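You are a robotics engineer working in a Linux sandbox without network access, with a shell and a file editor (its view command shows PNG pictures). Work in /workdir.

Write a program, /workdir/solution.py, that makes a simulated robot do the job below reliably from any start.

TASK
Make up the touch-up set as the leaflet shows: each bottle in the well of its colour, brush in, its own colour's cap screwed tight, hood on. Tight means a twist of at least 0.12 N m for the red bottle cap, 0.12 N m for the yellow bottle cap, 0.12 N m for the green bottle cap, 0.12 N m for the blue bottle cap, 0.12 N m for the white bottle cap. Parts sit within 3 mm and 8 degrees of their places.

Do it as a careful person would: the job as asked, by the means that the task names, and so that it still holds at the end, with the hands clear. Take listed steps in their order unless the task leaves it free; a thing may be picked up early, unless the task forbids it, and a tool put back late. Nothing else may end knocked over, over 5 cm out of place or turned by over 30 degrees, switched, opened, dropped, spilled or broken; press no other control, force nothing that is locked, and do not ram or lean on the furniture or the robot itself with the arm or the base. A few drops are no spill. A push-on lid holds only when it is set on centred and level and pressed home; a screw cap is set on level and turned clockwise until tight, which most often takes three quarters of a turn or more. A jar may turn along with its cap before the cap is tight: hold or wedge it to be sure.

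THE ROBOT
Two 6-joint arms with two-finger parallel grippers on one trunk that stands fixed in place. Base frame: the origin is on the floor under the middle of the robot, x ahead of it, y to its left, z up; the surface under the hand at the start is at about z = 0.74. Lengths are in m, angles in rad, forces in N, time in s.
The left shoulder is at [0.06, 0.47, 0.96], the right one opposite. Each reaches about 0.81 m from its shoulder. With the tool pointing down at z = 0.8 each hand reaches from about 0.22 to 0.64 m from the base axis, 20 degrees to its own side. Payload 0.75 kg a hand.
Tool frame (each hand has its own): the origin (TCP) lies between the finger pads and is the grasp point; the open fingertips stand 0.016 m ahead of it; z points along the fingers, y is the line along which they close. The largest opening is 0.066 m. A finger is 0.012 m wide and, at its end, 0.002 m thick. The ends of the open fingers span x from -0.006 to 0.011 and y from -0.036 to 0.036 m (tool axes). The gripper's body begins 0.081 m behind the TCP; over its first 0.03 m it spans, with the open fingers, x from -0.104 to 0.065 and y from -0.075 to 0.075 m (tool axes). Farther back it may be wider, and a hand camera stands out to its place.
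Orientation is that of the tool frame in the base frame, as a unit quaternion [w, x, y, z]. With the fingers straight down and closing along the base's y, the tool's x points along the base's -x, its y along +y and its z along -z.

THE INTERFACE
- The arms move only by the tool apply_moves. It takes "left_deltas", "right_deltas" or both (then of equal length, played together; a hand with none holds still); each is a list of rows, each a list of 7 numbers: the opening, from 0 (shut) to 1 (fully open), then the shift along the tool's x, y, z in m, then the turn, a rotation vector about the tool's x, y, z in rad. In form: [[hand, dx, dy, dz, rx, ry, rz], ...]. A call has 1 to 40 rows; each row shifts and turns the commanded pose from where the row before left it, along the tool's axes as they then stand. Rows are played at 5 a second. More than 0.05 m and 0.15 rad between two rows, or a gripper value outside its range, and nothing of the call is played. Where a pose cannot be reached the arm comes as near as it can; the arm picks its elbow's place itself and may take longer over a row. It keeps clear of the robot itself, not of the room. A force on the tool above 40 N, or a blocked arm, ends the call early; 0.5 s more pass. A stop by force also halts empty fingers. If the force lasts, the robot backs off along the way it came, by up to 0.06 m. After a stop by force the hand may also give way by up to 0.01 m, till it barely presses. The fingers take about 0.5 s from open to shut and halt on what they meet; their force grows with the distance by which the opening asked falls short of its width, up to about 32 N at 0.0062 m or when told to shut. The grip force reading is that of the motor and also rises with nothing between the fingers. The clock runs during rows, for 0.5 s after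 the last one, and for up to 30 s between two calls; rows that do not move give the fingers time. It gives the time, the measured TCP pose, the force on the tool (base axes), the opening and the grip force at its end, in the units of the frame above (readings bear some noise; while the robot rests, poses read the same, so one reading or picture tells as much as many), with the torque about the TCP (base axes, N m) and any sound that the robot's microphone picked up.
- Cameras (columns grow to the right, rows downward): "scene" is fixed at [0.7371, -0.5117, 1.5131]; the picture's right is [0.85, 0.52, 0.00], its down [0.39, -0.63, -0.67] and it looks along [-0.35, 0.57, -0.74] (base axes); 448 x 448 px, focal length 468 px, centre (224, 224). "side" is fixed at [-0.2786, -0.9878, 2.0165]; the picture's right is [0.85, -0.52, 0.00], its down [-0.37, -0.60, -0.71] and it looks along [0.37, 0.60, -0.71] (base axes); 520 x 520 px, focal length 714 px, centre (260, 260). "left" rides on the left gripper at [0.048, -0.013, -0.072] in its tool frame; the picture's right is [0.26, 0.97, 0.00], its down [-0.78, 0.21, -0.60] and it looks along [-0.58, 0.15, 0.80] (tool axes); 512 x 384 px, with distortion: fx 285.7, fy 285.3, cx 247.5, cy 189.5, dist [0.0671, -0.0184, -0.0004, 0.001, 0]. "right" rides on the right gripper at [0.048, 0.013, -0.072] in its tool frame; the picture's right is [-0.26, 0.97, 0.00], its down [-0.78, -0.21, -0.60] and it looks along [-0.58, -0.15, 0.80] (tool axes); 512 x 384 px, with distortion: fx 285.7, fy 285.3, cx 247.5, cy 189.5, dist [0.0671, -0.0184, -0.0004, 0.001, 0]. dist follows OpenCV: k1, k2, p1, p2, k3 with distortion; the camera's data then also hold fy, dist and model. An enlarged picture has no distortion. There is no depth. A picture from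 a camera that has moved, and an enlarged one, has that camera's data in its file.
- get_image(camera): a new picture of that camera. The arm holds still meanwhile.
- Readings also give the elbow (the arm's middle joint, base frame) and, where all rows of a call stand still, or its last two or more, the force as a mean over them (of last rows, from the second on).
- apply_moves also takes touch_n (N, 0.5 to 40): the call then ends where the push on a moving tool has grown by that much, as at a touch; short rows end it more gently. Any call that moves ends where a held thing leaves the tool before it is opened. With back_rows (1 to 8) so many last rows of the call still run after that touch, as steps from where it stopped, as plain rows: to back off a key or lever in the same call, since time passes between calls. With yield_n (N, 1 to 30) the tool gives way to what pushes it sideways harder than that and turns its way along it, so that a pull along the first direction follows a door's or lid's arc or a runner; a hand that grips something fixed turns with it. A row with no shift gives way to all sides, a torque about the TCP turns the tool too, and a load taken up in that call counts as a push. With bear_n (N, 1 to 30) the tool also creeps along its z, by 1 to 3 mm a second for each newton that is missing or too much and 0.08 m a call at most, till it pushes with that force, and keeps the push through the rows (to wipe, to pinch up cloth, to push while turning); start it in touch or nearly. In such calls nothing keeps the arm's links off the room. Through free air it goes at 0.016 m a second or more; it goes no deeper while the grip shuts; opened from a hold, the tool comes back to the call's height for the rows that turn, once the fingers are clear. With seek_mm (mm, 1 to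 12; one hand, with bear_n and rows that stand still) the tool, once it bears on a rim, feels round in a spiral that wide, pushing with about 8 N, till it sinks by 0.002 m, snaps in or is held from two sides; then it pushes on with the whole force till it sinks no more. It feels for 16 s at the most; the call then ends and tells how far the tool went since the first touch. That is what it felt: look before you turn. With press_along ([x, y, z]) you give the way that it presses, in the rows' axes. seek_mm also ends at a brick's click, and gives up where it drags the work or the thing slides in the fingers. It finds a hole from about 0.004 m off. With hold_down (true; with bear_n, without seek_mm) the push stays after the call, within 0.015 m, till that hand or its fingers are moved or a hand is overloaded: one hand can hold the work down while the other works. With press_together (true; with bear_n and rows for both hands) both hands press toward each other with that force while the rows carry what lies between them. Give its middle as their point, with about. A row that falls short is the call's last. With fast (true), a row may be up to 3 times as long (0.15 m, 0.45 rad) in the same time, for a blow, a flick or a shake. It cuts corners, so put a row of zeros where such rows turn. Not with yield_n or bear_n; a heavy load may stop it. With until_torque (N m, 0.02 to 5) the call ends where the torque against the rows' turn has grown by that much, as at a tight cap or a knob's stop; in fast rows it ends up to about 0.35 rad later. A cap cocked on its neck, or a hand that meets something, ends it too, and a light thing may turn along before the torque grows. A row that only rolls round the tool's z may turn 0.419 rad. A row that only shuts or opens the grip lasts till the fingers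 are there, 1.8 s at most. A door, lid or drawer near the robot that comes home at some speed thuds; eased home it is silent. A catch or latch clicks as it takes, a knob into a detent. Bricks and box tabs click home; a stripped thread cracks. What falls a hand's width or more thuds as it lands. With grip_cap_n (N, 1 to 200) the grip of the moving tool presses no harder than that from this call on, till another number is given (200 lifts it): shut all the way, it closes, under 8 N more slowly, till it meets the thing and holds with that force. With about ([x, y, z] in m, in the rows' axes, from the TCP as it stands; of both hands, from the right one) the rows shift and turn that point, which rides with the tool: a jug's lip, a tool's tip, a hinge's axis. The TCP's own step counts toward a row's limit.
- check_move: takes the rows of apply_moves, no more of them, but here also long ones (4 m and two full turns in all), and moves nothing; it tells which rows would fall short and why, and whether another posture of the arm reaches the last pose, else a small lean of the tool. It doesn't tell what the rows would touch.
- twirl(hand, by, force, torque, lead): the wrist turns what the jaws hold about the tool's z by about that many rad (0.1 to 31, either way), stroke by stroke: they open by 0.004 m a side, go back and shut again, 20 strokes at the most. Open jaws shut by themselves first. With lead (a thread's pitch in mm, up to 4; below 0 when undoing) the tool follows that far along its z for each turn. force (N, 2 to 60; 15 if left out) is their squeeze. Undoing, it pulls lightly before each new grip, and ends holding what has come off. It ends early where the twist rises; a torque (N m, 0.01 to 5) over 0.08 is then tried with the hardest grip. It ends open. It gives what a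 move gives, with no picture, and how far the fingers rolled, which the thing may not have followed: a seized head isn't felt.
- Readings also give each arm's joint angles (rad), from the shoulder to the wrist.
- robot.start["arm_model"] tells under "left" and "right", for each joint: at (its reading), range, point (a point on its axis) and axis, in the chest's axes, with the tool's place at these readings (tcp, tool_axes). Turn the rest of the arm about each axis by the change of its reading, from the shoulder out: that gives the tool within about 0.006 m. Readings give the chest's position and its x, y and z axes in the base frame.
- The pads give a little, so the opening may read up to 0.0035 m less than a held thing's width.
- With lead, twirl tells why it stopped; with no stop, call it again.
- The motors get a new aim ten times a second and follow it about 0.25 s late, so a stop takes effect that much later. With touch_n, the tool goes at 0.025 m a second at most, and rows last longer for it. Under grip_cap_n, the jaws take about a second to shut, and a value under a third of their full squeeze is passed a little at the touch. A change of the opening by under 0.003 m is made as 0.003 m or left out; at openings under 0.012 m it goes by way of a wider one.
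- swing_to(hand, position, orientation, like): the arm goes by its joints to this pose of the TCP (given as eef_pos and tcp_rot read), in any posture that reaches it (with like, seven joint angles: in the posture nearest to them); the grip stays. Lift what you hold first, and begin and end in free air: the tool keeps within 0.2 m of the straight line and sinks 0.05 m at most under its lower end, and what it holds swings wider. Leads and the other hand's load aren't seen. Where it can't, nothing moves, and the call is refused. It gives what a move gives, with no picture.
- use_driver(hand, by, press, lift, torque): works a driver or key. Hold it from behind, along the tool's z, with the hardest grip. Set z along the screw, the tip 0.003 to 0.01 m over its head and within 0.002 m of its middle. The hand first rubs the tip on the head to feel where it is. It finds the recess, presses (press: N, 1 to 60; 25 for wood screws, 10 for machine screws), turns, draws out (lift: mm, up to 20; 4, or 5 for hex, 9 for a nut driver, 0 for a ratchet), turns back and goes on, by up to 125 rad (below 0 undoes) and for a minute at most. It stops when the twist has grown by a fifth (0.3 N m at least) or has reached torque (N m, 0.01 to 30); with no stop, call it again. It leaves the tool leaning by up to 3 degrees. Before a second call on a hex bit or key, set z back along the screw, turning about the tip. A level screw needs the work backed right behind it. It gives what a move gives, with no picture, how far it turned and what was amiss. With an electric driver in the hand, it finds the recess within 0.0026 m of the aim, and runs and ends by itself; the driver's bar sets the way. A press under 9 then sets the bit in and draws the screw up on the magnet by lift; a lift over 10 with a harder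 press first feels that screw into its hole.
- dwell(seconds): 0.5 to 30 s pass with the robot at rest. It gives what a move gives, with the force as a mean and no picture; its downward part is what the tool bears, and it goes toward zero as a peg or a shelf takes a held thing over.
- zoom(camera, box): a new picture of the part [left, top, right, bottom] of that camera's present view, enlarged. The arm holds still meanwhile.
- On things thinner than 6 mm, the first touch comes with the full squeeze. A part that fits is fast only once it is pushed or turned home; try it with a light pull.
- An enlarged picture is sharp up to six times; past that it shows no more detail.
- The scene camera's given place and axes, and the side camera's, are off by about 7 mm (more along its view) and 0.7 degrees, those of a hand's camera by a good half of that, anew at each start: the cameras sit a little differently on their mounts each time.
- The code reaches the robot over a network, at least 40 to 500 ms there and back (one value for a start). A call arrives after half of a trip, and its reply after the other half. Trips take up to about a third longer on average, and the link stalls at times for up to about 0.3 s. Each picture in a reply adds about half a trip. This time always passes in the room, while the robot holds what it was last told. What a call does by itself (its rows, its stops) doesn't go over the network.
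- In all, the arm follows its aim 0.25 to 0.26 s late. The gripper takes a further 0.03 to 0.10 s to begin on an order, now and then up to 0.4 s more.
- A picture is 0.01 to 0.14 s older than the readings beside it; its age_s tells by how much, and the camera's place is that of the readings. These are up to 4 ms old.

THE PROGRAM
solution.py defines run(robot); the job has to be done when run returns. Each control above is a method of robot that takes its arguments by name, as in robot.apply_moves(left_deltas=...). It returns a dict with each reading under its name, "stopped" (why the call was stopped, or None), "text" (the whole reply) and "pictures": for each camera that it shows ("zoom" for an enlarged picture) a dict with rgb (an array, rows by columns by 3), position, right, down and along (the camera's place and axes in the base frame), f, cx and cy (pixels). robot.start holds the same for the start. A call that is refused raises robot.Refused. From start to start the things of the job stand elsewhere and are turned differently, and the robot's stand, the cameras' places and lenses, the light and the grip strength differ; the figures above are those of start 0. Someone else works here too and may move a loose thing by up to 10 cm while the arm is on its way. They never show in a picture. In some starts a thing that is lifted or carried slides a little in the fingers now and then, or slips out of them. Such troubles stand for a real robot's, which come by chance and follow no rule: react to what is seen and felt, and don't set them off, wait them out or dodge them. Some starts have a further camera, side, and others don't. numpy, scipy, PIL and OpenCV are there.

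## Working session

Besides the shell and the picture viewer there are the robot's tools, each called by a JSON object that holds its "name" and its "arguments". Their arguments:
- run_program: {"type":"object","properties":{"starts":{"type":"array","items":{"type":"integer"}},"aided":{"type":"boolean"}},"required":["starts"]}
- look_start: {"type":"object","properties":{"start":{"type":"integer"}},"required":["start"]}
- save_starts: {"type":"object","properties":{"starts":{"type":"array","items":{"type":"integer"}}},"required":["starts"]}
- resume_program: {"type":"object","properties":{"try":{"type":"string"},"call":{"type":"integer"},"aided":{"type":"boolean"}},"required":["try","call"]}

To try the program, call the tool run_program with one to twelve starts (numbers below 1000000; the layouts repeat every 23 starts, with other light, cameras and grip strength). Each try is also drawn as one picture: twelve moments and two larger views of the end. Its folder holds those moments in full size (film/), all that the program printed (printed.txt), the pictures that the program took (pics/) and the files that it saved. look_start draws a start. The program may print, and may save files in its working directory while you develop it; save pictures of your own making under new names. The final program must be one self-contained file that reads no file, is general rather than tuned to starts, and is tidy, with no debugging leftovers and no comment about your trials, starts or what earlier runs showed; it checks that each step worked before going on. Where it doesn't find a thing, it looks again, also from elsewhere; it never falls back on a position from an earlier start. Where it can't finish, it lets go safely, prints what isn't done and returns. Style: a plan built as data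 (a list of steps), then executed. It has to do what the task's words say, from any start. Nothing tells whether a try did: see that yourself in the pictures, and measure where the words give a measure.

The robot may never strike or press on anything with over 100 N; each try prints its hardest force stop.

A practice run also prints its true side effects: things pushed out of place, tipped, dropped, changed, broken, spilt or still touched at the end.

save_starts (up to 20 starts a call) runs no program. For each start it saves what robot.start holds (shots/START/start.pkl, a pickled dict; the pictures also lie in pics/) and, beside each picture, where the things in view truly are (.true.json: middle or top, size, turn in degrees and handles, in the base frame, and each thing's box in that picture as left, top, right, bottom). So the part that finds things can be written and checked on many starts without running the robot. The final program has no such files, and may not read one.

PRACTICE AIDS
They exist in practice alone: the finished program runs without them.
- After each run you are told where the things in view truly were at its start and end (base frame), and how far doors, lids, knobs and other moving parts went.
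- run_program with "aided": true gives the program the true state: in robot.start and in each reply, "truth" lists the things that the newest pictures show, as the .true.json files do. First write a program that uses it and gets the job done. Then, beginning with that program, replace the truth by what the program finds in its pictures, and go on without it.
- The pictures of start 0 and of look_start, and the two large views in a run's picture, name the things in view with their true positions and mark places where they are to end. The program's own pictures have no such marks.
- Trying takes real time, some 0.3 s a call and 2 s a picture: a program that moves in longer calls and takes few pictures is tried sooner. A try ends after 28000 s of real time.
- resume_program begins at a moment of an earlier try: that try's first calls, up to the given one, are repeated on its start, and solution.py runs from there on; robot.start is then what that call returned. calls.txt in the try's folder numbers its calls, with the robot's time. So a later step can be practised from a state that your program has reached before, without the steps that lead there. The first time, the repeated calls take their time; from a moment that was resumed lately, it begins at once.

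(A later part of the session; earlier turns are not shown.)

```bash
cd /workdir && cat src/60_world.py src/63_marks.py src/65_survey.py
```

```text
# ---------------------------------------------------------------- what stands where

STAND = block((-400, 190), (-620, 620), (700, 835))
ALL_THINGS = block((-235, 150), (-470, 500), (-42, 78))     # the space in which loose things may stand, in the tray's frame


@dataclass(eq=False)
class Thing:
    kind: str
    colour: str
    pose: np.ndarray                        # in the base frame, as last seen
    in_hand: np.ndarray = None              # in the tool frame, while it is held
    home: str = None                        # the well at which it has been put, by its colour, or 'tray'
    oriented: bool = False                  # whether its label or its mouth has been seen

    def __post_init__(self):
        self.shape = SHAPES[self.kind](self.colour)
        self.name = f'{self.colour} {self.kind}' if self.kind in ('bottle', 'cap') else self.kind

    @property
    def at(self):
        return self.pose[:3, 3]

    @property
    def axis(self):
        return self.pose[:3, 2]

    def solids(self, pose=None):
        return [(piece, self.pose if pose is None else pose) for piece in self.shape if piece.planes is not None]


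def clearance(balls, poses, solids, most=0.025):
    """For each pose, the least distance of the balls that ride on it from the solids, up to `most`."""
    poses = np.asarray(poses).reshape(-1, 4, 4)
    points = (balls[:, :3] @ poses[:, :3, :3].transpose(0, 2, 1) + poses[:, None, :3, 3]).reshape(-1, 3)
    radii = np.tile(balls[:, 3], len(poses))
    low, high = np.ascontiguousarray(points.T - radii - most), np.ascontiguousarray(points.T + radii + most)
    least, largest = low.min(1), high.max(1)
    room = np.full(len(points), most)
    for piece, pose in solids:
        box = carry(pose, piece.box)
        bottom, top = box.min(0), box.max(0)
        if (least > top).any() or (largest < bottom).any():
            continue
        near = np.flatnonzero((low[2] < top[2]) & (low[1] < top[1]) & (high[1] > bottom[1]) & (low[0] < top[0]) & (high[0] > bottom[0]))
        if len(near):
            room[near] = np.minimum(room[near], piece.distance(carry(inv(pose), points[near])) - radii[near])
    return room.reshape(len(poses), -1).min(1)


class World:
    """The arms, the fixed bench and the loose things, with safe ways to move among them and to look at them."""

    def __init__(self, robot):
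        self.robot = robot
        self.arms = {side: Arm(robot, side) for side in SIDES}
        self.calibration = Calibration(self.arms.values(), shift((0.55, 0, TRAY_Z)))
        self.fixed_cameras = {name: View(picture).told for name, picture in robot.start['pictures'].items() if name not in SIDES}
        self.things = []
        self.blind_spots = []                   # places where a hand once failed to see a thing from close by
        self.unexplored = [ALL_THINGS]

    @property
    def tray(self):
        return self.calibration.tray

    def at_well(self, kind, colour):
        return next((thing for thing in self.things if thing.kind == kind and thing.home == colour), None)

    def loose(self):
        return [thing for thing in self.things if thing.home is None]

    def solids(self, *without, opaque=False):
        """All that stands in a hand's way, or only what stands in a camera's."""
        fixed = [(piece, self.tray) for piece in BENCH + self.unexplored * (not opaque) if piece.planes is not None]
        loose = [solid for thing in self.things if thing.in_hand is None and thing not in without for solid in thing.solids()]
        return fixed + [(STAND, np.eye(4))] + [solid for solid in loose if solid[0].look or not opaque]

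    def balls(self, arm, opening=None):
        """The outline of a hand with what it holds."""
        balls = gripper_balls(arm.width if opening is None else opening, arm.mount)
        if arm.held:
            balls = np.vstack([balls, np.c_[carry(arm.held.in_hand, SKINS[arm.held.kind]), np.zeros(len(SKINS[arm.held.kind]))]])
        return balls

    def route(self, arm, start, goal, margin=0.022):
        """Joint angles from start to goal, with the arm raised at the shoulder as far as it takes to clear everything."""
        balls, solids = self.balls(arm, max(arm.width, arm.opening)), self.solids()
        ends = clearance(balls, [arm.pose_at(start), arm.pose_at(goal)], solids, margin) - 0.002
        sweep = max(length(gap(arm.pose_at(a), arm.pose_at(b)) * (1, 1, 1, 0.12, 0.12, 0.12))
                    for a, b in itertools.pairwise(np.linspace(start, goal, 5))) * 4
        count = int(sweep / 0.012) + 2
        path, gone = np.linspace(start, goal, count), np.linspace(0, sweep, count)
        wanted = np.minimum(margin - 0.001, np.minimum(ends[0] + gone, ends[1] + sweep - gone))
        poses = np.array([arm.pose_at(joints) for joints in path])
        notch = np.array([spin(turn(Z * joints[0]) @ Y * -0.03, arm.shoulder) for joints in path])
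        lift, low = np.zeros(count), np.arange(count)
        for _ in range(16):
            low = low[clearance(balls, poses[low], solids, margin) < wanted[low]]
            if not len(low):
                break
            lift[low] += 0.03
            poses[low] = notch[low] @ poses[low]
        else:
            raise Trouble('no free way')
        apart = np.maximum(abs(gone[:, None] - gone) - 0.025, 0)
        path[:, 1] -= np.maximum(lift - 1.5 * apart, 0).max(1)
        return np.vstack([start, path, goal])

    def travel(self, arm, goal, pace=1.0):
        """Take a hand through free air to a pose."""
        joints = arm.joints_at(goal)
        if not np.isfinite(joints).all():
            raise Trouble('out of reach')
        route = self.route(arm, arm.joints, joints)
        poses = [arm.pose_at(joints) for joints in route]
        steps = np.array([gap(a, b) for a, b in itertools.pairwise(poses)])
        rows = np.max([np.linalg.norm(steps[:, :3], axis=1) / 0.036, np.linalg.norm(steps[:, 3:], axis=1) / 0.125,
                       abs(np.diff(route, axis=0)).max(1) / 0.16], 0)
        marks = np.r_[0, np.cumsum(rows / pace + 1e-9)]
        shares = eased(int(marks[-1] + 2.7)) * marks[-1]
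        if stopped := arm.follow(np.stack([np.interp(shares, marks, column) for column in route.T], 1)):
            raise Trouble(f'the {arm.side} arm stopped on its way: {stopped}')

    def park(self, arm):
        side = SIDES[arm.side]
        pose = frame(turn(Z * side * -0.2) @ DOWN, (0.27, side * 0.43, 1.0))
        if length(gap(arm.pose, pose)) > 0.08:
            self.travel(arm, pose)

    def use(self, arm):
        """Give this arm the table."""
        for other in self.arms.values():
            if other is not arm:
                self.park(other)

    def zoom(self, camera, pose, points):
        """A picture from a camera that stands at this pose, enlarged as far as still shows the points."""
        lens = self.robot.start['pictures'][camera]
        size = np.array(lens['rgb'].shape[1::-1], float)
        middle, share = size / 2, 1.0
        if points is not None:
            local = carry(inv(pose), points)
            flat = local[:, :2] / np.maximum(local[:, 2:], 0.02)
            pixels = np.clip(flat * lens['f'] + (lens['cx'], lens['cy']), 0, size)
            share = np.clip(((np.ptp(pixels, axis=0) + 24) / size).max(), 0.17, 1)
            middle = np.clip((pixels.min(0) + pixels.max(0)) / 2, size * share / 2, size * (1 - share / 2))
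        box = np.r_[middle - size * share / 2, middle + size * share / 2].round().astype(int).tolist()
        return View(self.robot.zoom(camera=camera, box=box)['pictures']['zoom'])

    def gaze(self, camera, points=None):
        """A view from a fixed camera."""
        view = self.zoom(camera, self.fixed_cameras[camera], points)
        view.pose = self.fixed_cameras[camera]
        view.screens = [solid for arm in self.arms.values() for solid in arm.solids()]
        return view

    def look(self, arm, points=None):
        """A view from a hand's camera."""
        view = self.zoom(arm.side, arm.pose @ arm.mount, points)
        arm.note_camera(view.told)
        view.arm, view.reading, view.width_held = arm, arm.reading, arm.width
        return self.aligned(view)

    def aligned(self, view):
        """Place a hand camera's view by the newest calibration, with the hand's own fingers as screens."""
        arm = view.arm
        view.tool = arm.pose_at(view.reading + arm.errors[:6])
        view.pose = view.tool @ arm.mount
        view.screens = [(piece, view.tool) for piece in finger_shape(view.width_held)]
        return view

    def loads(self):
        """What the hands hold, as far as it hides things."""
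        return [solid for arm in self.arms.values() if arm.held for solid in arm.held.solids(arm.pose @ arm.held.in_hand) if solid[0].look]

    def screens(self):
        """The things that may hide the bench."""
        return self.loads() + [solid for thing in self.things if thing.in_hand is None for solid in thing.solids() if solid[0].look]

    def sight_tray(self, view):
        """Add what a view shows of the tray to the calibration."""
        arm = view.arm
        solids = self.screens()
        spread = self.calibration.doubt(arm, self.tray[:3, 3])
        fit = fit_well(BENCH, self.tray, [view], spread * 2 + spread_of(1, 0.3), solids)
        fit = fit_shape(BENCH, fit.pose, [view], spread_of(8, 3), solids, seek=False)
        good = fit.support > 0.66 and fit.hold > 0.64 and fit.count > 40
        if good:
            self.calibration.saw_tray(arm, view, fit)
            self.aligned(view)
        TRACE('tray', view, [(BENCH, self.tray if good else fit.pose)], f'{fit.support:.2f} {fit.count} {fit.hold:.2f}')
        return good

    def sight_fingers(self, arm):
        """Find the camera's place on the hand from how it sees the fingers."""
        views, shapes = [], []
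        for opening in (0.022, 0.05):
            arm.grip(opening)
            view = self.look(arm)
            eye = arm.told_mount[:3, 3]
            view.pose, view.screens = arm.told_mount, []
            shape = [Piece(piece.points - eye, piece.look) for piece in finger_shape(arm.width)]
            fit = fit_shape(shape, shift(eye), [view], spread_of(4, 0.2), start=views[-1].pose if views else None)
            fit = fit_shape(shape, shift(eye), [view], spread_of(4, 0.2), start=fit.pose)
            fit = fit_shape(shape, shift(eye), [view], spread_of(4, 0.2), start=fit.pose, seek=False)
            TRACE('fingers', view, [(shape, fit.pose)], f'{fit.support:.2f}')
            views.append(fit)
        good = [fit for fit in views if fit.support > 0.6]
        if good:
            middle = np.mean([gap(shift(eye), fit.pose) for fit in good], 0)
            self.calibration.saw_fingers(arm, shift(eye) @ inv(nudged(shift(eye), middle)) @ arm.told_mount, good[-1].spread)
        return bool(good)

    def viewpoint(self, arm, point, distance=0.17, way=None, slant=0.45):
        """A free pose from which a hand's camera sees a point past the fingers, looking about along `way`
        and that far from straight down."""
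        sight = unit(np.array([-0.22, 0.04 * SIDES[arm.side], 1]))
        outward = heading(point - arm.shoulder)
        rots = np.array([turn(Z * (outward + yaw)) @ turn(Y * -lean) @ DOWN
                         for yaw in np.arange(-5, 6) * 0.4 for lean in np.arange(-2, 7) * 0.16])
        poses = np.tile(np.eye(4), (len(rots), 1, 1))
        poses[:, :3, :3], poses[:, :3, 3] = rots, point - rots @ (arm.mount[:3, 3] + sight * distance)
        joints, sights = arm.joints_at(poses), rots @ sight
        wish = np.sin(slant) * (level(outward) if way is None else way) - np.cos(slant) * Z
        cost = np.linalg.norm(sights - wish, axis=1) + 0.05 * abs(np.nan_to_num(joints - arm.joints)).max(1)
        order = [k for k in np.argsort(cost) if room_to_limits(joints[k]) > 0.03]
        for k in order[:25]:
            if clearance(self.balls(arm), poses[k], self.solids())[0] > 0.018:
                return poses[k], cost[k]
        return None, np.inf

    def approach(self, point, distance, way=None, slant=0.45, within=np.inf, arms=None):
        """Take the camera of the hand that does it best to such a viewpoint. Returns that arm, if any comes near enough."""
        options = [(*self.viewpoint(arm, point, distance, way, slant), arm) for arm in arms or self.arms.values()]
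        pose, cost, arm = min(options, key=lambda option: option[1])
        if cost >= within:
            return None
        self.use(arm)
        arm.opening = FULL_OPENING
        self.travel(arm, pose)
        return arm

    def close_views(self, point, size):
        """Views of what lies within `size` mm of a point from two sides, each after the camera has got used to the light."""
        views = []
        for bearing in (-1.0, 1.0):
            if arm := self.approach(point, 0.23 if self.unexplored else 0.19, level(bearing)):
                self.robot.dwell(seconds=1.5)
                views.append(self.look(arm, point + corners(*[(-size, size)] * 3)))
        return views
# ---------------------------------------------------------------- which way round a bottle or a cap is

def label_shows(view, pose, solids):
    """How plainly a view shows two lines of print on a bottle's -y side (over 1 for sure); not a number where it can't."""
    heights = np.arange(-6, 13.1, 0.5)
    points = carry(pose, corners(np.arange(-7, 8, 2), (-15,), heights)).reshape(8, -1, 3)
    if pose[:3, 1] @ unit(view.eye - pose[:3, 3]) > -0.2 or view.sees(points[::3, ::6].reshape(-1, 3), solids).mean() < 0.95:
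        return np.nan
    pixels = view.project(points)[0]
    light = tones(view.sample(pixels).mean(0))[:, 0]
    paper, upper, between, lower, foot = (np.interp(z + np.arange(-3, 4) / 2, heights, light) for z in (10, 7, 3.3, -0.5, -3.6))
    shows = np.minimum(np.minimum(paper, between) - upper, np.minimum(between, foot) - lower).max() / 0.04
    sharpness = abs(np.linalg.det([(pixels[:, -1] - pixels[:, 0]).mean(0), unit((pixels[-1] - pixels[0]).mean(0))])) / np.ptp(heights)
    return shows if shows > 1 or sharpness > 0.8 else np.nan


def mouth_shows(view, pose, solids, end=-13.5, radius=11.7):
    """How plainly a view shows a hollow in a cap's end, or in another with this z and radius (over 1 for sure);
    not a number where it can't."""
    way = carry(inv(pose), view.eye)
    inner, rim = carry(pose, ring(0.34 * radius, end, 12)), carry(pose, ring(radius, end, 12))
    if unit(way)[2] * np.sign(end) < 0.35 or view.f * MM / length(way) < 0.7 or view.sees(np.vstack([inner, rim]), solids).mean() < 0.8:
        return np.nan
    inner, rim = (tones(view.sample(view.project(points)[0]))[:, 0] for points in (inner, rim))
    return (np.percentile(rim, 60) - np.percentile(inner, 60)) / 0.42


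# For each kind with a mark: the test, the way that the mark faces, and the turns that leave its outline as it was.
MARKS = {'bottle': (label_shows, -Y, YAWS[::6]), 'cap': (mouth_shows, -Z, [np.eye(4), spin(X * np.pi)])}


def orient(world, thing, views):
    """Turn a thing's pose the right way round, looking at the sides that the views don't show until its mark is seen."""
    test, facing, turns = MARKS[thing.kind]
    solids, shows = world.solids(thing, opaque=True), np.full(len(turns), np.nan)

    def more_views():
        yield from ((view, thing.pose) for view in views)
        for camera in world.fixed_cameras:
            yield refitted(world.gaze(camera, carry(thing.pose, SKINS[thing.kind] * 1.6)))
        for k in np.argsort(np.nan_to_num(shows, nan=-9)):
            way = -(thing.pose @ turns[k])[:3, :3] @ facing
            arm = world.approach(thing.at, 0.2, unit(way * (1, 1, 0)), 0.65 * length(way[:2]), 0.6) if way[2] < 0.7 else None
            if arm:
                yield refitted(world.look(arm, carry(thing.pose, SKINS[thing.kind] * 1.6)))

    def refitted(view):
        return view, fit_shape(thing.shape, thing.pose, [view], spread_of(1.2, 1), solids).pose

    for count, (view, pose) in enumerate(more_views(), 1):
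        shows = np.fmax(shows, [test(view, pose @ by, solids) for by in turns])
        thing.oriented = (shows > 1).any() or thing.kind == 'cap' and (shows < 0.7).any()
        if thing.oriented and count >= len(views):
            break
    TRACE('orient', None, (), f'{thing.name} {shows.round(1)} after {count - len(views)}')
    thing.pose = thing.pose @ turns[np.nan_to_num(shows, nan=0.8).argmax()]
# ---------------------------------------------------------------- looking round

# Views for the left hand, mirrored for the right: the point looked at (tray frame, mm), from how far (m),
# along which heading (degrees) and how far from straight down (rad).
TOUR = [((0, 50), 0.30, -35, 0.50), ((0, 70), 0.23, 0, 0.45), ((-10, 70), 0.22, -60, 0.15), ((0, 40), 0.26, -90, 0.65),
        ((-130, 170), 0.28, -110, 0.45), ((-170, 390), 0.28, -90, 0.25), ((-180, 280), 0.30, 0, 0.15),
        ((-90, 380), 0.26, 20, 0.50), ((30, 400), 0.28, -60, 0.25), ((-40, 200), 0.28, 0, 0.60)]
CLOSE_TOUR = [((x, y), 0.23, -50 * (k % 3), 0.3) for k, (y, x) in enumerate(itertools.product((50, 180, 310, 430), (-190, -65, 60)))]


def guess_tray(view):
    """The pose in which the tray's row of colour strips shows best."""
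    places = np.stack(np.meshgrid(np.arange(0.33, 0.75, 0.003), np.arange(-0.25, 0.3, 0.004), TRAY_Z), -1)[:, :, 0]
    guesses = []
    for yaw in np.arange(-4, 5) * 0.04:
        def tone(xs, k):
            offsets = corners(xs, (k - 2) * WELL_PITCH + np.array([-8, 8]), (0,)) @ turn(Z * yaw).T
            return tones(np.mean([view.sample(view.project(places + offset)[0]) for offset in offsets], 0))

        white, blue, green, yellow, red = (tone((-20, 20), k) - tone((0,), k) for k in range(len(COLOURS)))
        score = np.clip([white[..., 0], -blue[..., 2], -green[..., 1], yellow[..., 0], yellow[..., 2], red[..., 1]], 0.01, 1).prod(0)
        guesses.append((score.max(), frame(turn(Z * yaw), places.reshape(-1, 3)[score.argmax()])))
    return max(guesses, key=lambda guess: guess[0])[1]


def find_tray(world):
    """Find the tray roughly, with the fixed cameras or else with a hand's."""
    middle = carry(world.tray, corners((-120, 120), (-200, 250), (0,)))

    def views():
        for camera in world.fixed_cameras:
            yield world.gaze(camera, middle)
        for x, arm in itertools.product((0.48, 0.6), world.arms.values()):
            if world.approach(np.array([x, 0.08 * SIDES[arm.side], TRAY_Z]), 0.34, X, arms=[arm]):
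                yield world.look(arm)

    for view in views():
        fit = fit_shape(BENCH, guess_tray(view), [view], spread_of((5, 5, 8), (1.5, 1.5, 2)))
        TRACE('find tray', view, [(BENCH, fit.pose)], f'{fit.support:.2f} {fit.count}')
        if fit.support > 0.65 and fit.count > 60:
            world.calibration.guess = world.calibration.tray = frame(turn(Z * heading(fit.pose[:3, 0])), (*fit.pose[:2, 3], TRAY_Z))
            return
    raise Trouble('found no tray')


def tour(world, stops, pause=0):
    """Take each hand's camera to these stops and return the views."""
    views = []
    for arm, ((x, y), distance, bearing, slant) in itertools.product(world.arms.values(), stops):
        side = SIDES[arm.side]
        if world.approach(carry(world.tray, np.array([x, y * side, -15]) * MM), distance, level(bearing * side * DEG), slant, arms=[arm]):
            if pause:
                world.robot.dwell(seconds=pause)
            views.append(world.look(arm))
            world.sight_tray(views[-1])
    return views


def fixed_views(world):
    """Views of the whole bench from the fixed cameras, each set right by how it shows the tray."""
    views = []
    world.use(None)
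    for camera in list(world.fixed_cameras):
        view = world.gaze(camera, carry(world.tray, corners((-130, 40), (-140, 140), (0,))))
        fit = fit_well(BENCH, world.tray, [view], spread_of(14, 0.8), world.screens(), 4)
        TRACE('fixed', view, [(BENCH, fit.pose)], f'{fit.support:.2f} {fit.count}')
        if fit.support > 0.6 and fit.count > 50:
            view.pose = world.fixed_cameras[camera] = world.tray @ inv(fit.pose) @ view.pose
            views += [view] + [world.gaze(camera, carry(world.tray, corners((-220, 130), ys, (-30,))))
                               for ys in ((-460, -130), (-170, 170), (130, 490))]
        else:
            del world.fixed_cameras[camera]
    return views


def survey(world):
    """Find each thing that is not in its place, looking closer at doubtful ones and from elsewhere for missing ones."""
    world.things, world.unexplored = [thing for thing in world.things if thing.home], [ALL_THINGS]
    views, fixed = tour(world, TOUR), fixed_views(world)
    looked_at, toured_close = [], False
    for rounds_left in (3, 2, 1, 0):
        views = [world.aligned(view) for view in views]
        doubtful = [thing for thing, merit in find_things(world, views + fixed)
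                    if merit < (0.55 if not rounds_left or any(length(thing.at - point) < 0.02 for point in looked_at) else SURE)]
        world.things = [thing for thing in world.things if thing not in doubtful]
        if not missing(world) or not rounds_left:
            break
        new = [thing.at for thing in doubtful if all(length(thing.at - point) > 0.02 for point in looked_at)]
        if len(new) < len(missing(world)) and not toured_close:
            views, toured_close = views + tour(world, CLOSE_TOUR, 1), True
        for point in new:
            views += world.close_views(point, 60)
        looked_at += new
    world.unexplored = []
    for thing in world.loose():
        if thing.kind in MARKS:
            orient(world, thing, views + fixed)
    TRACE('survey', world)


def set_up(world):
    """Find the tray, and how the cameras sit on the hands."""
    for arm in world.arms.values():
        arm.take_aim()
        world.park(arm)
        world.sight_fingers(arm)
    find_tray(world)
```

```bash
cd /workdir && cat src/70_plan.py src/80_hands.py
```

```text
# ---------------------------------------------------------------- choosing grips and relays

@dataclass
class Hold:
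    """A way to grip a thing, at any pitch of the hand about the line along which the fingers close."""
    height: float               # mm along the thing's axis
    depth: float                # mm by which the fingertips reach past that
    width: float                # mm
    yaw: float = 0              # degrees by which that line is turned about the axis
    endways: bool = False       # that line lies along the axis
    risk: float = 0             # cost as against the surest grip

    def grip(self, pitch, twist=0):
        """The tool's pose in the thing's frame."""
        rot = turn(Z * (self.yaw * DEG + twist)) @ turn(X * self.endways * np.pi / 2) @ turn(Y * pitch) @ DOWN
        return frame(rot, Z * self.height * MM) @ shift(np.array([-3, 0, self.depth - 16]) * MM)


HOLDS = {'bottle': [Hold(9, 6, 30, yaw) for yaw in (0, 90, 180, 270)],
         'cap': [Hold(4, 5, 26), Hold(0, 4, 27, endways=True, risk=6)],
         'brush': [Hold(21, 4, 16), *(Hold(height, 5, 4, risk=8) for height in (2, -5, -12)), Hold(21, -3.6, 12, endways=True, risk=14)],
         'hood': [*(Hold(41, 5, 50 + (skew != 0), yaw + skew, risk=abs(skew) / 2) for yaw in (0, 180) for skew in (0, 11, -11, 19, -19)),
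                  *(Hold(41, 5, 14, yaw, risk=4) for yaw in (90, 270))]}
PAD = np.array([3, 0, 11]) * MM     # where things sit between the fingers
SPARE = 4 * MM                      # the least room beside each open finger
BACK_OFF = shift(-0.045 * Z)
CAP_WIDTH, STROKE_STEP = 26 * MM, 7.5 * DEG


def grips_of(thing, mount):
    """All tool poses in which the gripper clears the rest of a thing, each with the width gripped and its risk."""
    found = []
    for hold in HOLDS[thing.kind]:
        grips = np.array([hold.grip(k * 7.5 * DEG) for k in range(-24, 24)])
        rest = [solid for solid in thing.solids(np.eye(4)) if solid[0].distance(Z * hold.height * MM) > 0]
        room = clearance(gripper_balls(hold.width * MM, mount), grips, rest)
        found += [(grip, hold.width * MM, hold.risk) for grip in grips[room > -0.0005]]
    return map(np.array, zip(*found))


def likenesses(kind, pose, rolls=(0,)):
    """The poses that can't be told from this one; of a lying round thing, those with y level or rolled by so many degrees."""
    if kind == 'bottle':
        return pose[None]
    if kind == 'hood':
        return pose @ YAWS[::12]
    if abs(pose[2, 2]) > 0.95:
        return pose @ YAWS
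    return np.concatenate([pose @ spin(Z * (np.arctan2(pose[2, 1], pose[2, 0]) + roll * DEG)) @ YAWS[::12] for roll in rolls])


def posture_cost(arm, tools):
    """How awkward the arm is in each of these tool poses."""
    joints = arm.joints_at(tools)
    room = room_to_limits(joints)
    cost = 5 * (1 + tools[..., 2, 2]) + 15 * np.maximum(0.2 - room, 0) + 0.15 * abs(np.nan_to_num(joints[..., 5]))
    return np.where(room > 0.02, cost, np.inf)


def crowding_cost(arm, tools, opening, solids):
    """How near the gripper comes to the solids in each of these tool poses."""
    balls = gripper_balls(opening, arm.mount)
    tips = balls[:, 2] > 0.008
    near, far = clearance(balls[tips], tools, solids, 0.008), clearance(balls[~tips], tools, solids, 0.012)
    return np.where((near > -0.001) & (far > 0.002), 3 * (1 - near / 0.008) ** 2 + 12 * (1 - far / 0.012) ** 2, np.inf)


def free_spots(world, thing):
    """Places on the board with room round them, spread over it."""
    grid = carry(world.tray, corners(np.arange(-172, 100, 15), np.arange(-330, 331, 15), (-30,)))
    standing = [solid for solid in world.solids(thing) if carry(solid[1], solid[0].points)[:, 2].max() > BOARD_Z + 0.004]
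    room = clearance(np.array([(0, 0, 0.005, 0), (0, 0, 0.03, 0)]), [shift(point) for point in grid], standing, 0.06)
    spots = []
    for k in np.argsort(0.03 * grid[:, 0] + 0.01 * abs(grid[:, 1]) - room):
        if room[k] > 0.032 and all(length(grid[k] - spot) > 0.055 for spot in spots):
            spots.append(grid[k])
    return spots


def relay_places(world, thing):
    """Ways to leave a thing on the board for a new grip, each with its likenesses."""
    heights = dict(STANCES[thing.kind])
    stances = [shift(Z * heights[0] * MM)] if 0 in heights else []
    if not stances or thing.axis[2] < 0.7:
        flat = frame(turn(Y * np.pi / 2), np.array([-HOLDS[thing.kind][0].height, 0, heights[90]]) * MM)
        stances += list(flat @ YAWS[::6]) if thing.kind == 'bottle' else [flat]
    kinds = []
    for stance in stances:
        alike = len(likenesses(thing.kind, stance))
        kinds += [likenesses(thing.kind, yaw @ stance) for yaw in (YAWS[:1] if alike == 24 else YAWS[::2])]
    return [shift(spot) @ poses for spot in free_spots(world, thing) for poses in kinds]


@dataclass
class Leg:
    """One carry of a thing in one grip."""
    arm: Arm
    grip: np.ndarray
    width: float
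    start: np.ndarray
    end: np.ndarray
    last: bool
    cost: float                 # of this leg and those after it


def plan_leg(world, thing, goal=None):
    """The first leg of the easiest way to get a thing to its goal, if need be by way of relays on the board.
    With no goal, any free place on the board will do."""
    goals = [] if goal is None else [likenesses(thing.kind, goal)]
    places = [likenesses(thing.kind, thing.pose, (0, 13, -13))] + goals + relay_places(world, thing)
    numbers = np.arange(len(places))
    final = numbers == 1 if goals else numbers > 0
    poses, place = np.concatenate(places), np.repeat(numbers, [len(p) for p in places])
    firsts = np.searchsorted(place, numbers)
    arms, solids = list(world.arms.values()), world.solids(thing)
    grips, widths, risks = grips_of(thing, arms[0].mount)
    upward = poses[:, 2, :3]
    rows, columns = np.nonzero((abs(upward @ grips[:, :3, 1].T) < 0.26) & (upward @ grips[:, :3, 2].T < -0.42))
    cost = np.full((len(poses), 2, len(grips)), np.inf, np.float32)
    for a, arm in enumerate(arms):
        cost[rows, a, columns] = posture_cost(arm, poses[rows] @ grips[columns]) + risks[columns] / 2
    load = np.c_[SKINS[thing.kind], np.zeros(len(SKINS[thing.kind]))]
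    checked = set()

    def check(p, a):
        """Add the costs of crowding at one place for one arm."""
        checked.add((p, a))
        rows, columns = np.nonzero(np.isfinite(cost[:, a]) & (place == p)[:, None])
        tools = poses[rows] @ grips[columns]
        extra = np.where(np.isfinite(posture_cost(arms[a], tools @ BACK_OFF) + posture_cost(arms[a], raised(tools, 0.03))), 0, np.inf)
        for width in np.unique(widths[columns]):
            same = widths[columns] == width
            extra[same] += np.maximum(crowding_cost(arms[a], tools[same], width + 2 * SPARE, solids),
                                      crowding_cost(arms[a], tools[same] @ shift(-0.02 * Z), width + 2 * SPARE, solids))
        if p > len(goals) and len(rows):
            room = clearance(load, [raised(poses[rows[0]], z) for z in (0.015, 0.03, 0.045)], solids, 0.015).min()
            extra += 600 * (0.015 - room) if room > 0.006 else np.inf
        cost[rows, a, columns] += extra

    for p, a in itertools.product(range(1 + len(goals)), range(2)):
        check(p, a)
    while True:
        left = np.where(final, 0, np.inf)
        for _ in range(4):
            onward = cost + np.where(place == 0, np.inf, left[place])[:, None, None].astype(np.float32)
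            total = cost + onward.min(0) + 10
            left = np.minimum(left, np.minimum.reduceat(total.min((1, 2)), firsts))
        if not np.isfinite(left[0]):
            raise Cornered(f'no grip gets the {thing.name} to its place')
        legs, p = [], 0
        while not final[p]:
            k, a, g = np.unravel_index(total[place == p].argmin(), total[place == p].shape)
            legs.append((a, g, firsts[p] + k, onward[:, a, g].argmin()))
            p = place[legs[-1][3]]
        new = {(place[k], a) for a, _, *ends in legs for k in ends} - checked
        if not new:
            a, g, start, end = legs[0]
            TRACE('plan', None, (), f'{thing.name} {left[0]:.1f} ' + ' | '.join(f'{arms[a].side} w{widths[g] / MM:.0f} tilt{np.arccos(-(poses[s] @ grips[g])[2, 2]) / DEG:.0f}>{np.arccos(-(poses[e] @ grips[g])[2, 2]) / DEG:.0f} to {poses[e][:3, 3].round(3)}' for a, g, s, e in legs) + f' checks {len(checked)}')
            return Leg(arms[a], grips[g], widths[g], poses[start], poses[end], len(legs) == 1, left[0])
        for p, a in new:
            check(p, a)


def plan_strokes(world, cap):
    """The arm, and its grips from first to last, for the longest clockwise stroke on a cap that sits on its bottle."""
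    best, solids = (0, None, None), world.solids(cap)
    for arm, pitch in itertools.product(world.arms.values(), np.arange(-7, 8) * 7.5 * DEG):
        grips = np.array([HOLDS['cap'][0].grip(pitch, -k * STROKE_STEP) for k in range(48)])
        tools = cap.pose @ grips
        cost = posture_cost(arm, tools) + posture_cost(arm, tools @ BACK_OFF) * 0.01
        fit = np.isfinite(cost)
        if fit.any():
            cost[fit] += crowding_cost(arm, tools[fit], CAP_WIDTH + 2 * SPARE, solids)
        for first in np.flatnonzero(np.isfinite(cost)):
            span = np.arange(first, first + 28) % 48
            worth = np.arange(28) / (8 + np.arange(28)) / (10 + np.maximum.accumulate(cost[span]))
            if worth.max() > best[0]:
                best = worth.max(), arm, grips[span[:worth.argmax() + 1]]
    if best[1] is None:
        raise Trouble(f'no room to turn the {cap.name}')
    return best[1:]
# ---------------------------------------------------------------- picking up and putting down

def locate(world, thing, views, reach=7):
    """Fit a thing that rests on the bench to the views, near where it was last seen. Returns whether it is there."""
    rocking = 4 if thing.kind == 'brush' and abs(thing.axis[2]) < 0.9 else 0.7
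    spread = spread_about(thing.pose, CORES[thing.kind], (reach, reach, 1), (rocking, rocking, reach * 1.5))
    fit = fit_well(thing.shape, thing.pose, views, spread, world.solids(thing, opaque=True) + world.loads(), 2)
    TRACE('locate', views[-1], [(thing.shape, fit.pose)], f'{thing.name} {fit.support:.2f} {fit.count} {fit.hold:.2f} {(gap(thing.pose, fit.pose) / (MM, MM, MM, DEG, DEG, DEG)).round(1)}')
    good = fit.support > 0.5 and fit.count > 20
    if good:
        thing.pose = fit.pose
    return good


def look_at(world, arm, thing, pose=None):
    return world.look(arm, carry(thing.pose if pose is None else pose, SKINS[thing.kind] * 1.5))


def sight_load(world, arm):
    """See how the held thing sits in the fingers; it may have slid there."""
    thing = arm.held
    view = look_at(world, arm, thing, arm.pose @ thing.in_hand)
    guess, lever = view.tool @ thing.in_hand, np.eye(6)
    lever[:3, 3:] = np.cross(carry(view.tool, PAD) - guess[:3, 3], np.eye(3)).T
    fits = []
    for slid, turned in ((2, 5), (5, 15)):
        spread = lever @ spread_of((slid, 0.4, slid), (1, turned, 1), view.tool[:3, :3]) @ lever.T
        fits.append(fit_well(thing.shape, guess, [view], spread, tries=1 + 4 * len(fits)))
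        if fits[0].support > 0.7:
            break
    fit = fits[-1] if fits[-1].support > fits[0].support + 0.1 else fits[0]
    TRACE('load', view, [(thing.shape, fit.pose)], f'{thing.name} {fit.support:.2f} {fit.count} {len(fits)} {(gap(thing.in_hand, inv(view.tool) @ fit.pose) / (MM, MM, MM, DEG, DEG, DEG)).round(1)}')
    if fit.support > 0.5 and fit.count > 15:
        thing.in_hand = inv(view.tool) @ fit.pose


def roomy_opening(world, arm, tool, thing, width):
    """The opening that keeps the fingers clearest of both a thing and its neighbours."""
    spares = SPARE + np.array([0, 1, 2, 4]) * MM
    solids = [solid for solid in world.solids(thing) if solid[0] not in (BOARD, TABLE)]
    room = [clearance(gripper_balls(width + 2 * spare, arm.mount), tool, solids)[0] for spare in spares]
    return min(width + 2 * spares[np.minimum(spares, room).argmax()], FULL_OPENING)


def hover(world, thing, leg):
    """Take the hand to just before its grip and look at the thing. Returns whether it lies as planned."""
    arm = leg.arm
    world.use(arm)
    thing.pose = leg.start
    arm.opening = min(leg.width + 0.018, FULL_OPENING)
    world.travel(arm, thing.pose @ leg.grip @ BACK_OFF)
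    if not locate(world, thing, [look_at(world, arm, thing)]):
        world.robot.dwell(seconds=1.5)
        if not locate(world, thing, [look_at(world, arm, thing)]) and all(length(thing.at - point) > 0.005 for point in world.blind_spots):
            world.blind_spots.append(thing.at)
            raise Trouble(f'the {thing.name} is not where it was')
    moved = gap(leg.start @ leg.grip, thing.pose @ leg.grip)
    return length(moved[:3]) < 0.005 and length(moved[3:]) < 9 * DEG


def take(world, thing, leg):
    """Put the fingers round a thing and shut them."""
    arm, goal = leg.arm, thing.pose @ leg.grip
    opening = arm.opening = roomy_opening(world, arm, goal, thing, leg.width)
    arm.slide(goal @ shift(-0.018 * Z))
    arm.slide(shift(0.4 * (carry(goal, -0.018 * Z) - arm.pose[:3, 3])) @ goal, 0.01)
    TRACE('at grip', None, (), (gap(arm.pose, goal) / (MM, MM, MM, DEG, DEG, DEG)).round(1))
    arm.grip(0)
    TRACE('take', None, (), f'{thing.name} width {arm.width / MM:.1f} of {leg.width / MM:.1f} open {opening / MM:.0f}')
    if not max(leg.width - 5 * MM, 0.8 * MM) < arm.width < leg.width + 3 * MM:
        arm.grip(opening)
        raise Trouble(f'missed the {thing.name}')
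    in_hand = inv(arm.pose) @ thing.pose
    middle = carry(in_hand @ leg.grip, PAD)
    squared = spin(swing((in_hand @ leg.grip)[:3, 1], Y), middle)
    arm.held, arm.held_width, thing.in_hand, thing.home = thing, arm.width, shift(-middle[1] * Y) @ squared @ in_hand, None


def lift(world, arm):
    """Raise the held thing till it is clear, first drawing it out from under whatever is over it."""
    balls, start = world.balls(arm), arm.pose
    solids = [solid for solid in world.solids() if solid[0] not in (BOARD, TABLE)]
    ways = [0 * Z] + [level(bearing) * size for size in (0.012, 0.025, 0.045) for bearing in np.arange(12) * np.pi / 6]

    def room(way):
        poses = [shift(way * share + 0.003 * Z) @ start for share in (0.25, 0.6, 1)] + [shift(way + Z * z) @ start for z in (0.014, 0.027, 0.04)]
        return min(clearance(balls, poses, solids, 0.003).min(), 0.003) if np.isfinite(arm.joints_at(poses)).all() else -1

    rooms = np.array([room(way) - 0.04 * length(way) for way in ways])
    way = ways[rooms.argmax()] if rooms.max() > -0.002 else ways[0]
    if way.any():
        TRACE('draw out', None, (), f'{(way / MM).round()} {rooms[0] / MM:.1f} {rooms.max() / MM:.1f}')
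        arm.slide(shift(way + 0.004 * Z) @ start, 0.01)
    tops = [shift(way + Z * z) @ start for z in (0.04, 0.07, 0.1)]
    arm.slide(next((top for top in tops if clearance(balls[balls[:, 3] == 0], top, solids)[0] > 0), tops[0]))


def release(world, arm):
    """Open the fingers and draw them back."""
    thing = arm.held
    thing.pose = arm.pose @ thing.in_hand
    arm.held = thing.in_hand = None
    arm.grip(roomy_opening(world, arm, arm.pose, thing, arm.held_width + 1.5 * MM))
    arm.slide(arm.pose @ BACK_OFF)


def put_down(world, arm, pose):
    thing = arm.held
    world.travel(arm, raised(pose, 0.03) @ inv(thing.in_hand))
    sight_load(world, arm)
    goal = pose @ inv(thing.in_hand)
    arm.slide(raised(goal, 0.006))
    arm.slide(goal, 0.006, force=-0.5 * Z)
    TRACE('down', None, (), (gap(arm.pose, goal) / (MM, MM, MM, DEG, DEG, DEG)).round(1))
    release(world, arm)
    thing.pose = pose


def fetch(world, thing, goal=None):
    """Take a thing up in a grip that suits its goal. Returns the arm and the pose in which it is to arrive."""
    for _ in range(8):
        leg = plan_leg(world, thing, goal)
        if hover(world, thing, leg):
            take(world, thing, leg)
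            lift(world, leg.arm)
            if leg.last:
                return leg.arm, leg.end
            put_down(world, leg.arm, leg.end)
    raise Trouble(f'found no grip for the {thing.name}')


def effort(world, thing, goal=None):
    try:
        return plan_leg(world, thing, goal).cost
    except Cornered:
        return np.inf


def effort_with(world, thing, other, pose):
    """How hard it would be to take a thing up if another stood in this pose."""
    pose, other.pose = other.pose, pose
    cost = effort(world, thing)
    other.pose = pose
    return cost


def make_way(world, thing, seat):
    """Set aside the loose things that corner this one, and those that it would corner from its seat."""
    others = sorted((other for other in world.loose() if other is not thing), key=lambda other: length(other.at - thing.at))
    for other in others:
        in_way = (length(other.at - thing.at) < 0.15 and np.isinf(effort(world, thing))
                  and np.isfinite(effort_with(world, thing, other, raised(other.pose, -1))))
        walled_in = (other.kind != 'hood' and length(other.at - seat[:3, 3]) < 0.12
                     and effort_with(world, other, thing, seat) > effort(world, other) + 6)
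        if in_way or walled_in:
            TRACE('set aside', None, (), f'{other.name} {in_way} {walled_in}')
            put_down(world, *fetch(world, other))


def free_hand(world, arm):
    """Put back what a hand holds, and draw its fingers out from among the things."""
    if arm.held:
        arm.note(world.robot.dwell(seconds=0.6))
    if arm.held and arm.width > 0.4 * arm.held_width:
        with contextlib.suppress(Trouble):
            lift(world, arm)
            put_down(world, arm, arm.held.pose)
    if arm.held:
        arm.held.in_hand, arm.held = None, None
    if arm.opening == 0:
        arm.grip(arm.width + 2 * SPARE + 4 * MM)
    if arm.pose[2, 3] < TRAY_Z + 0.09:
        with contextlib.suppress(Trouble):
            arm.slide(arm.pose @ BACK_OFF)
```

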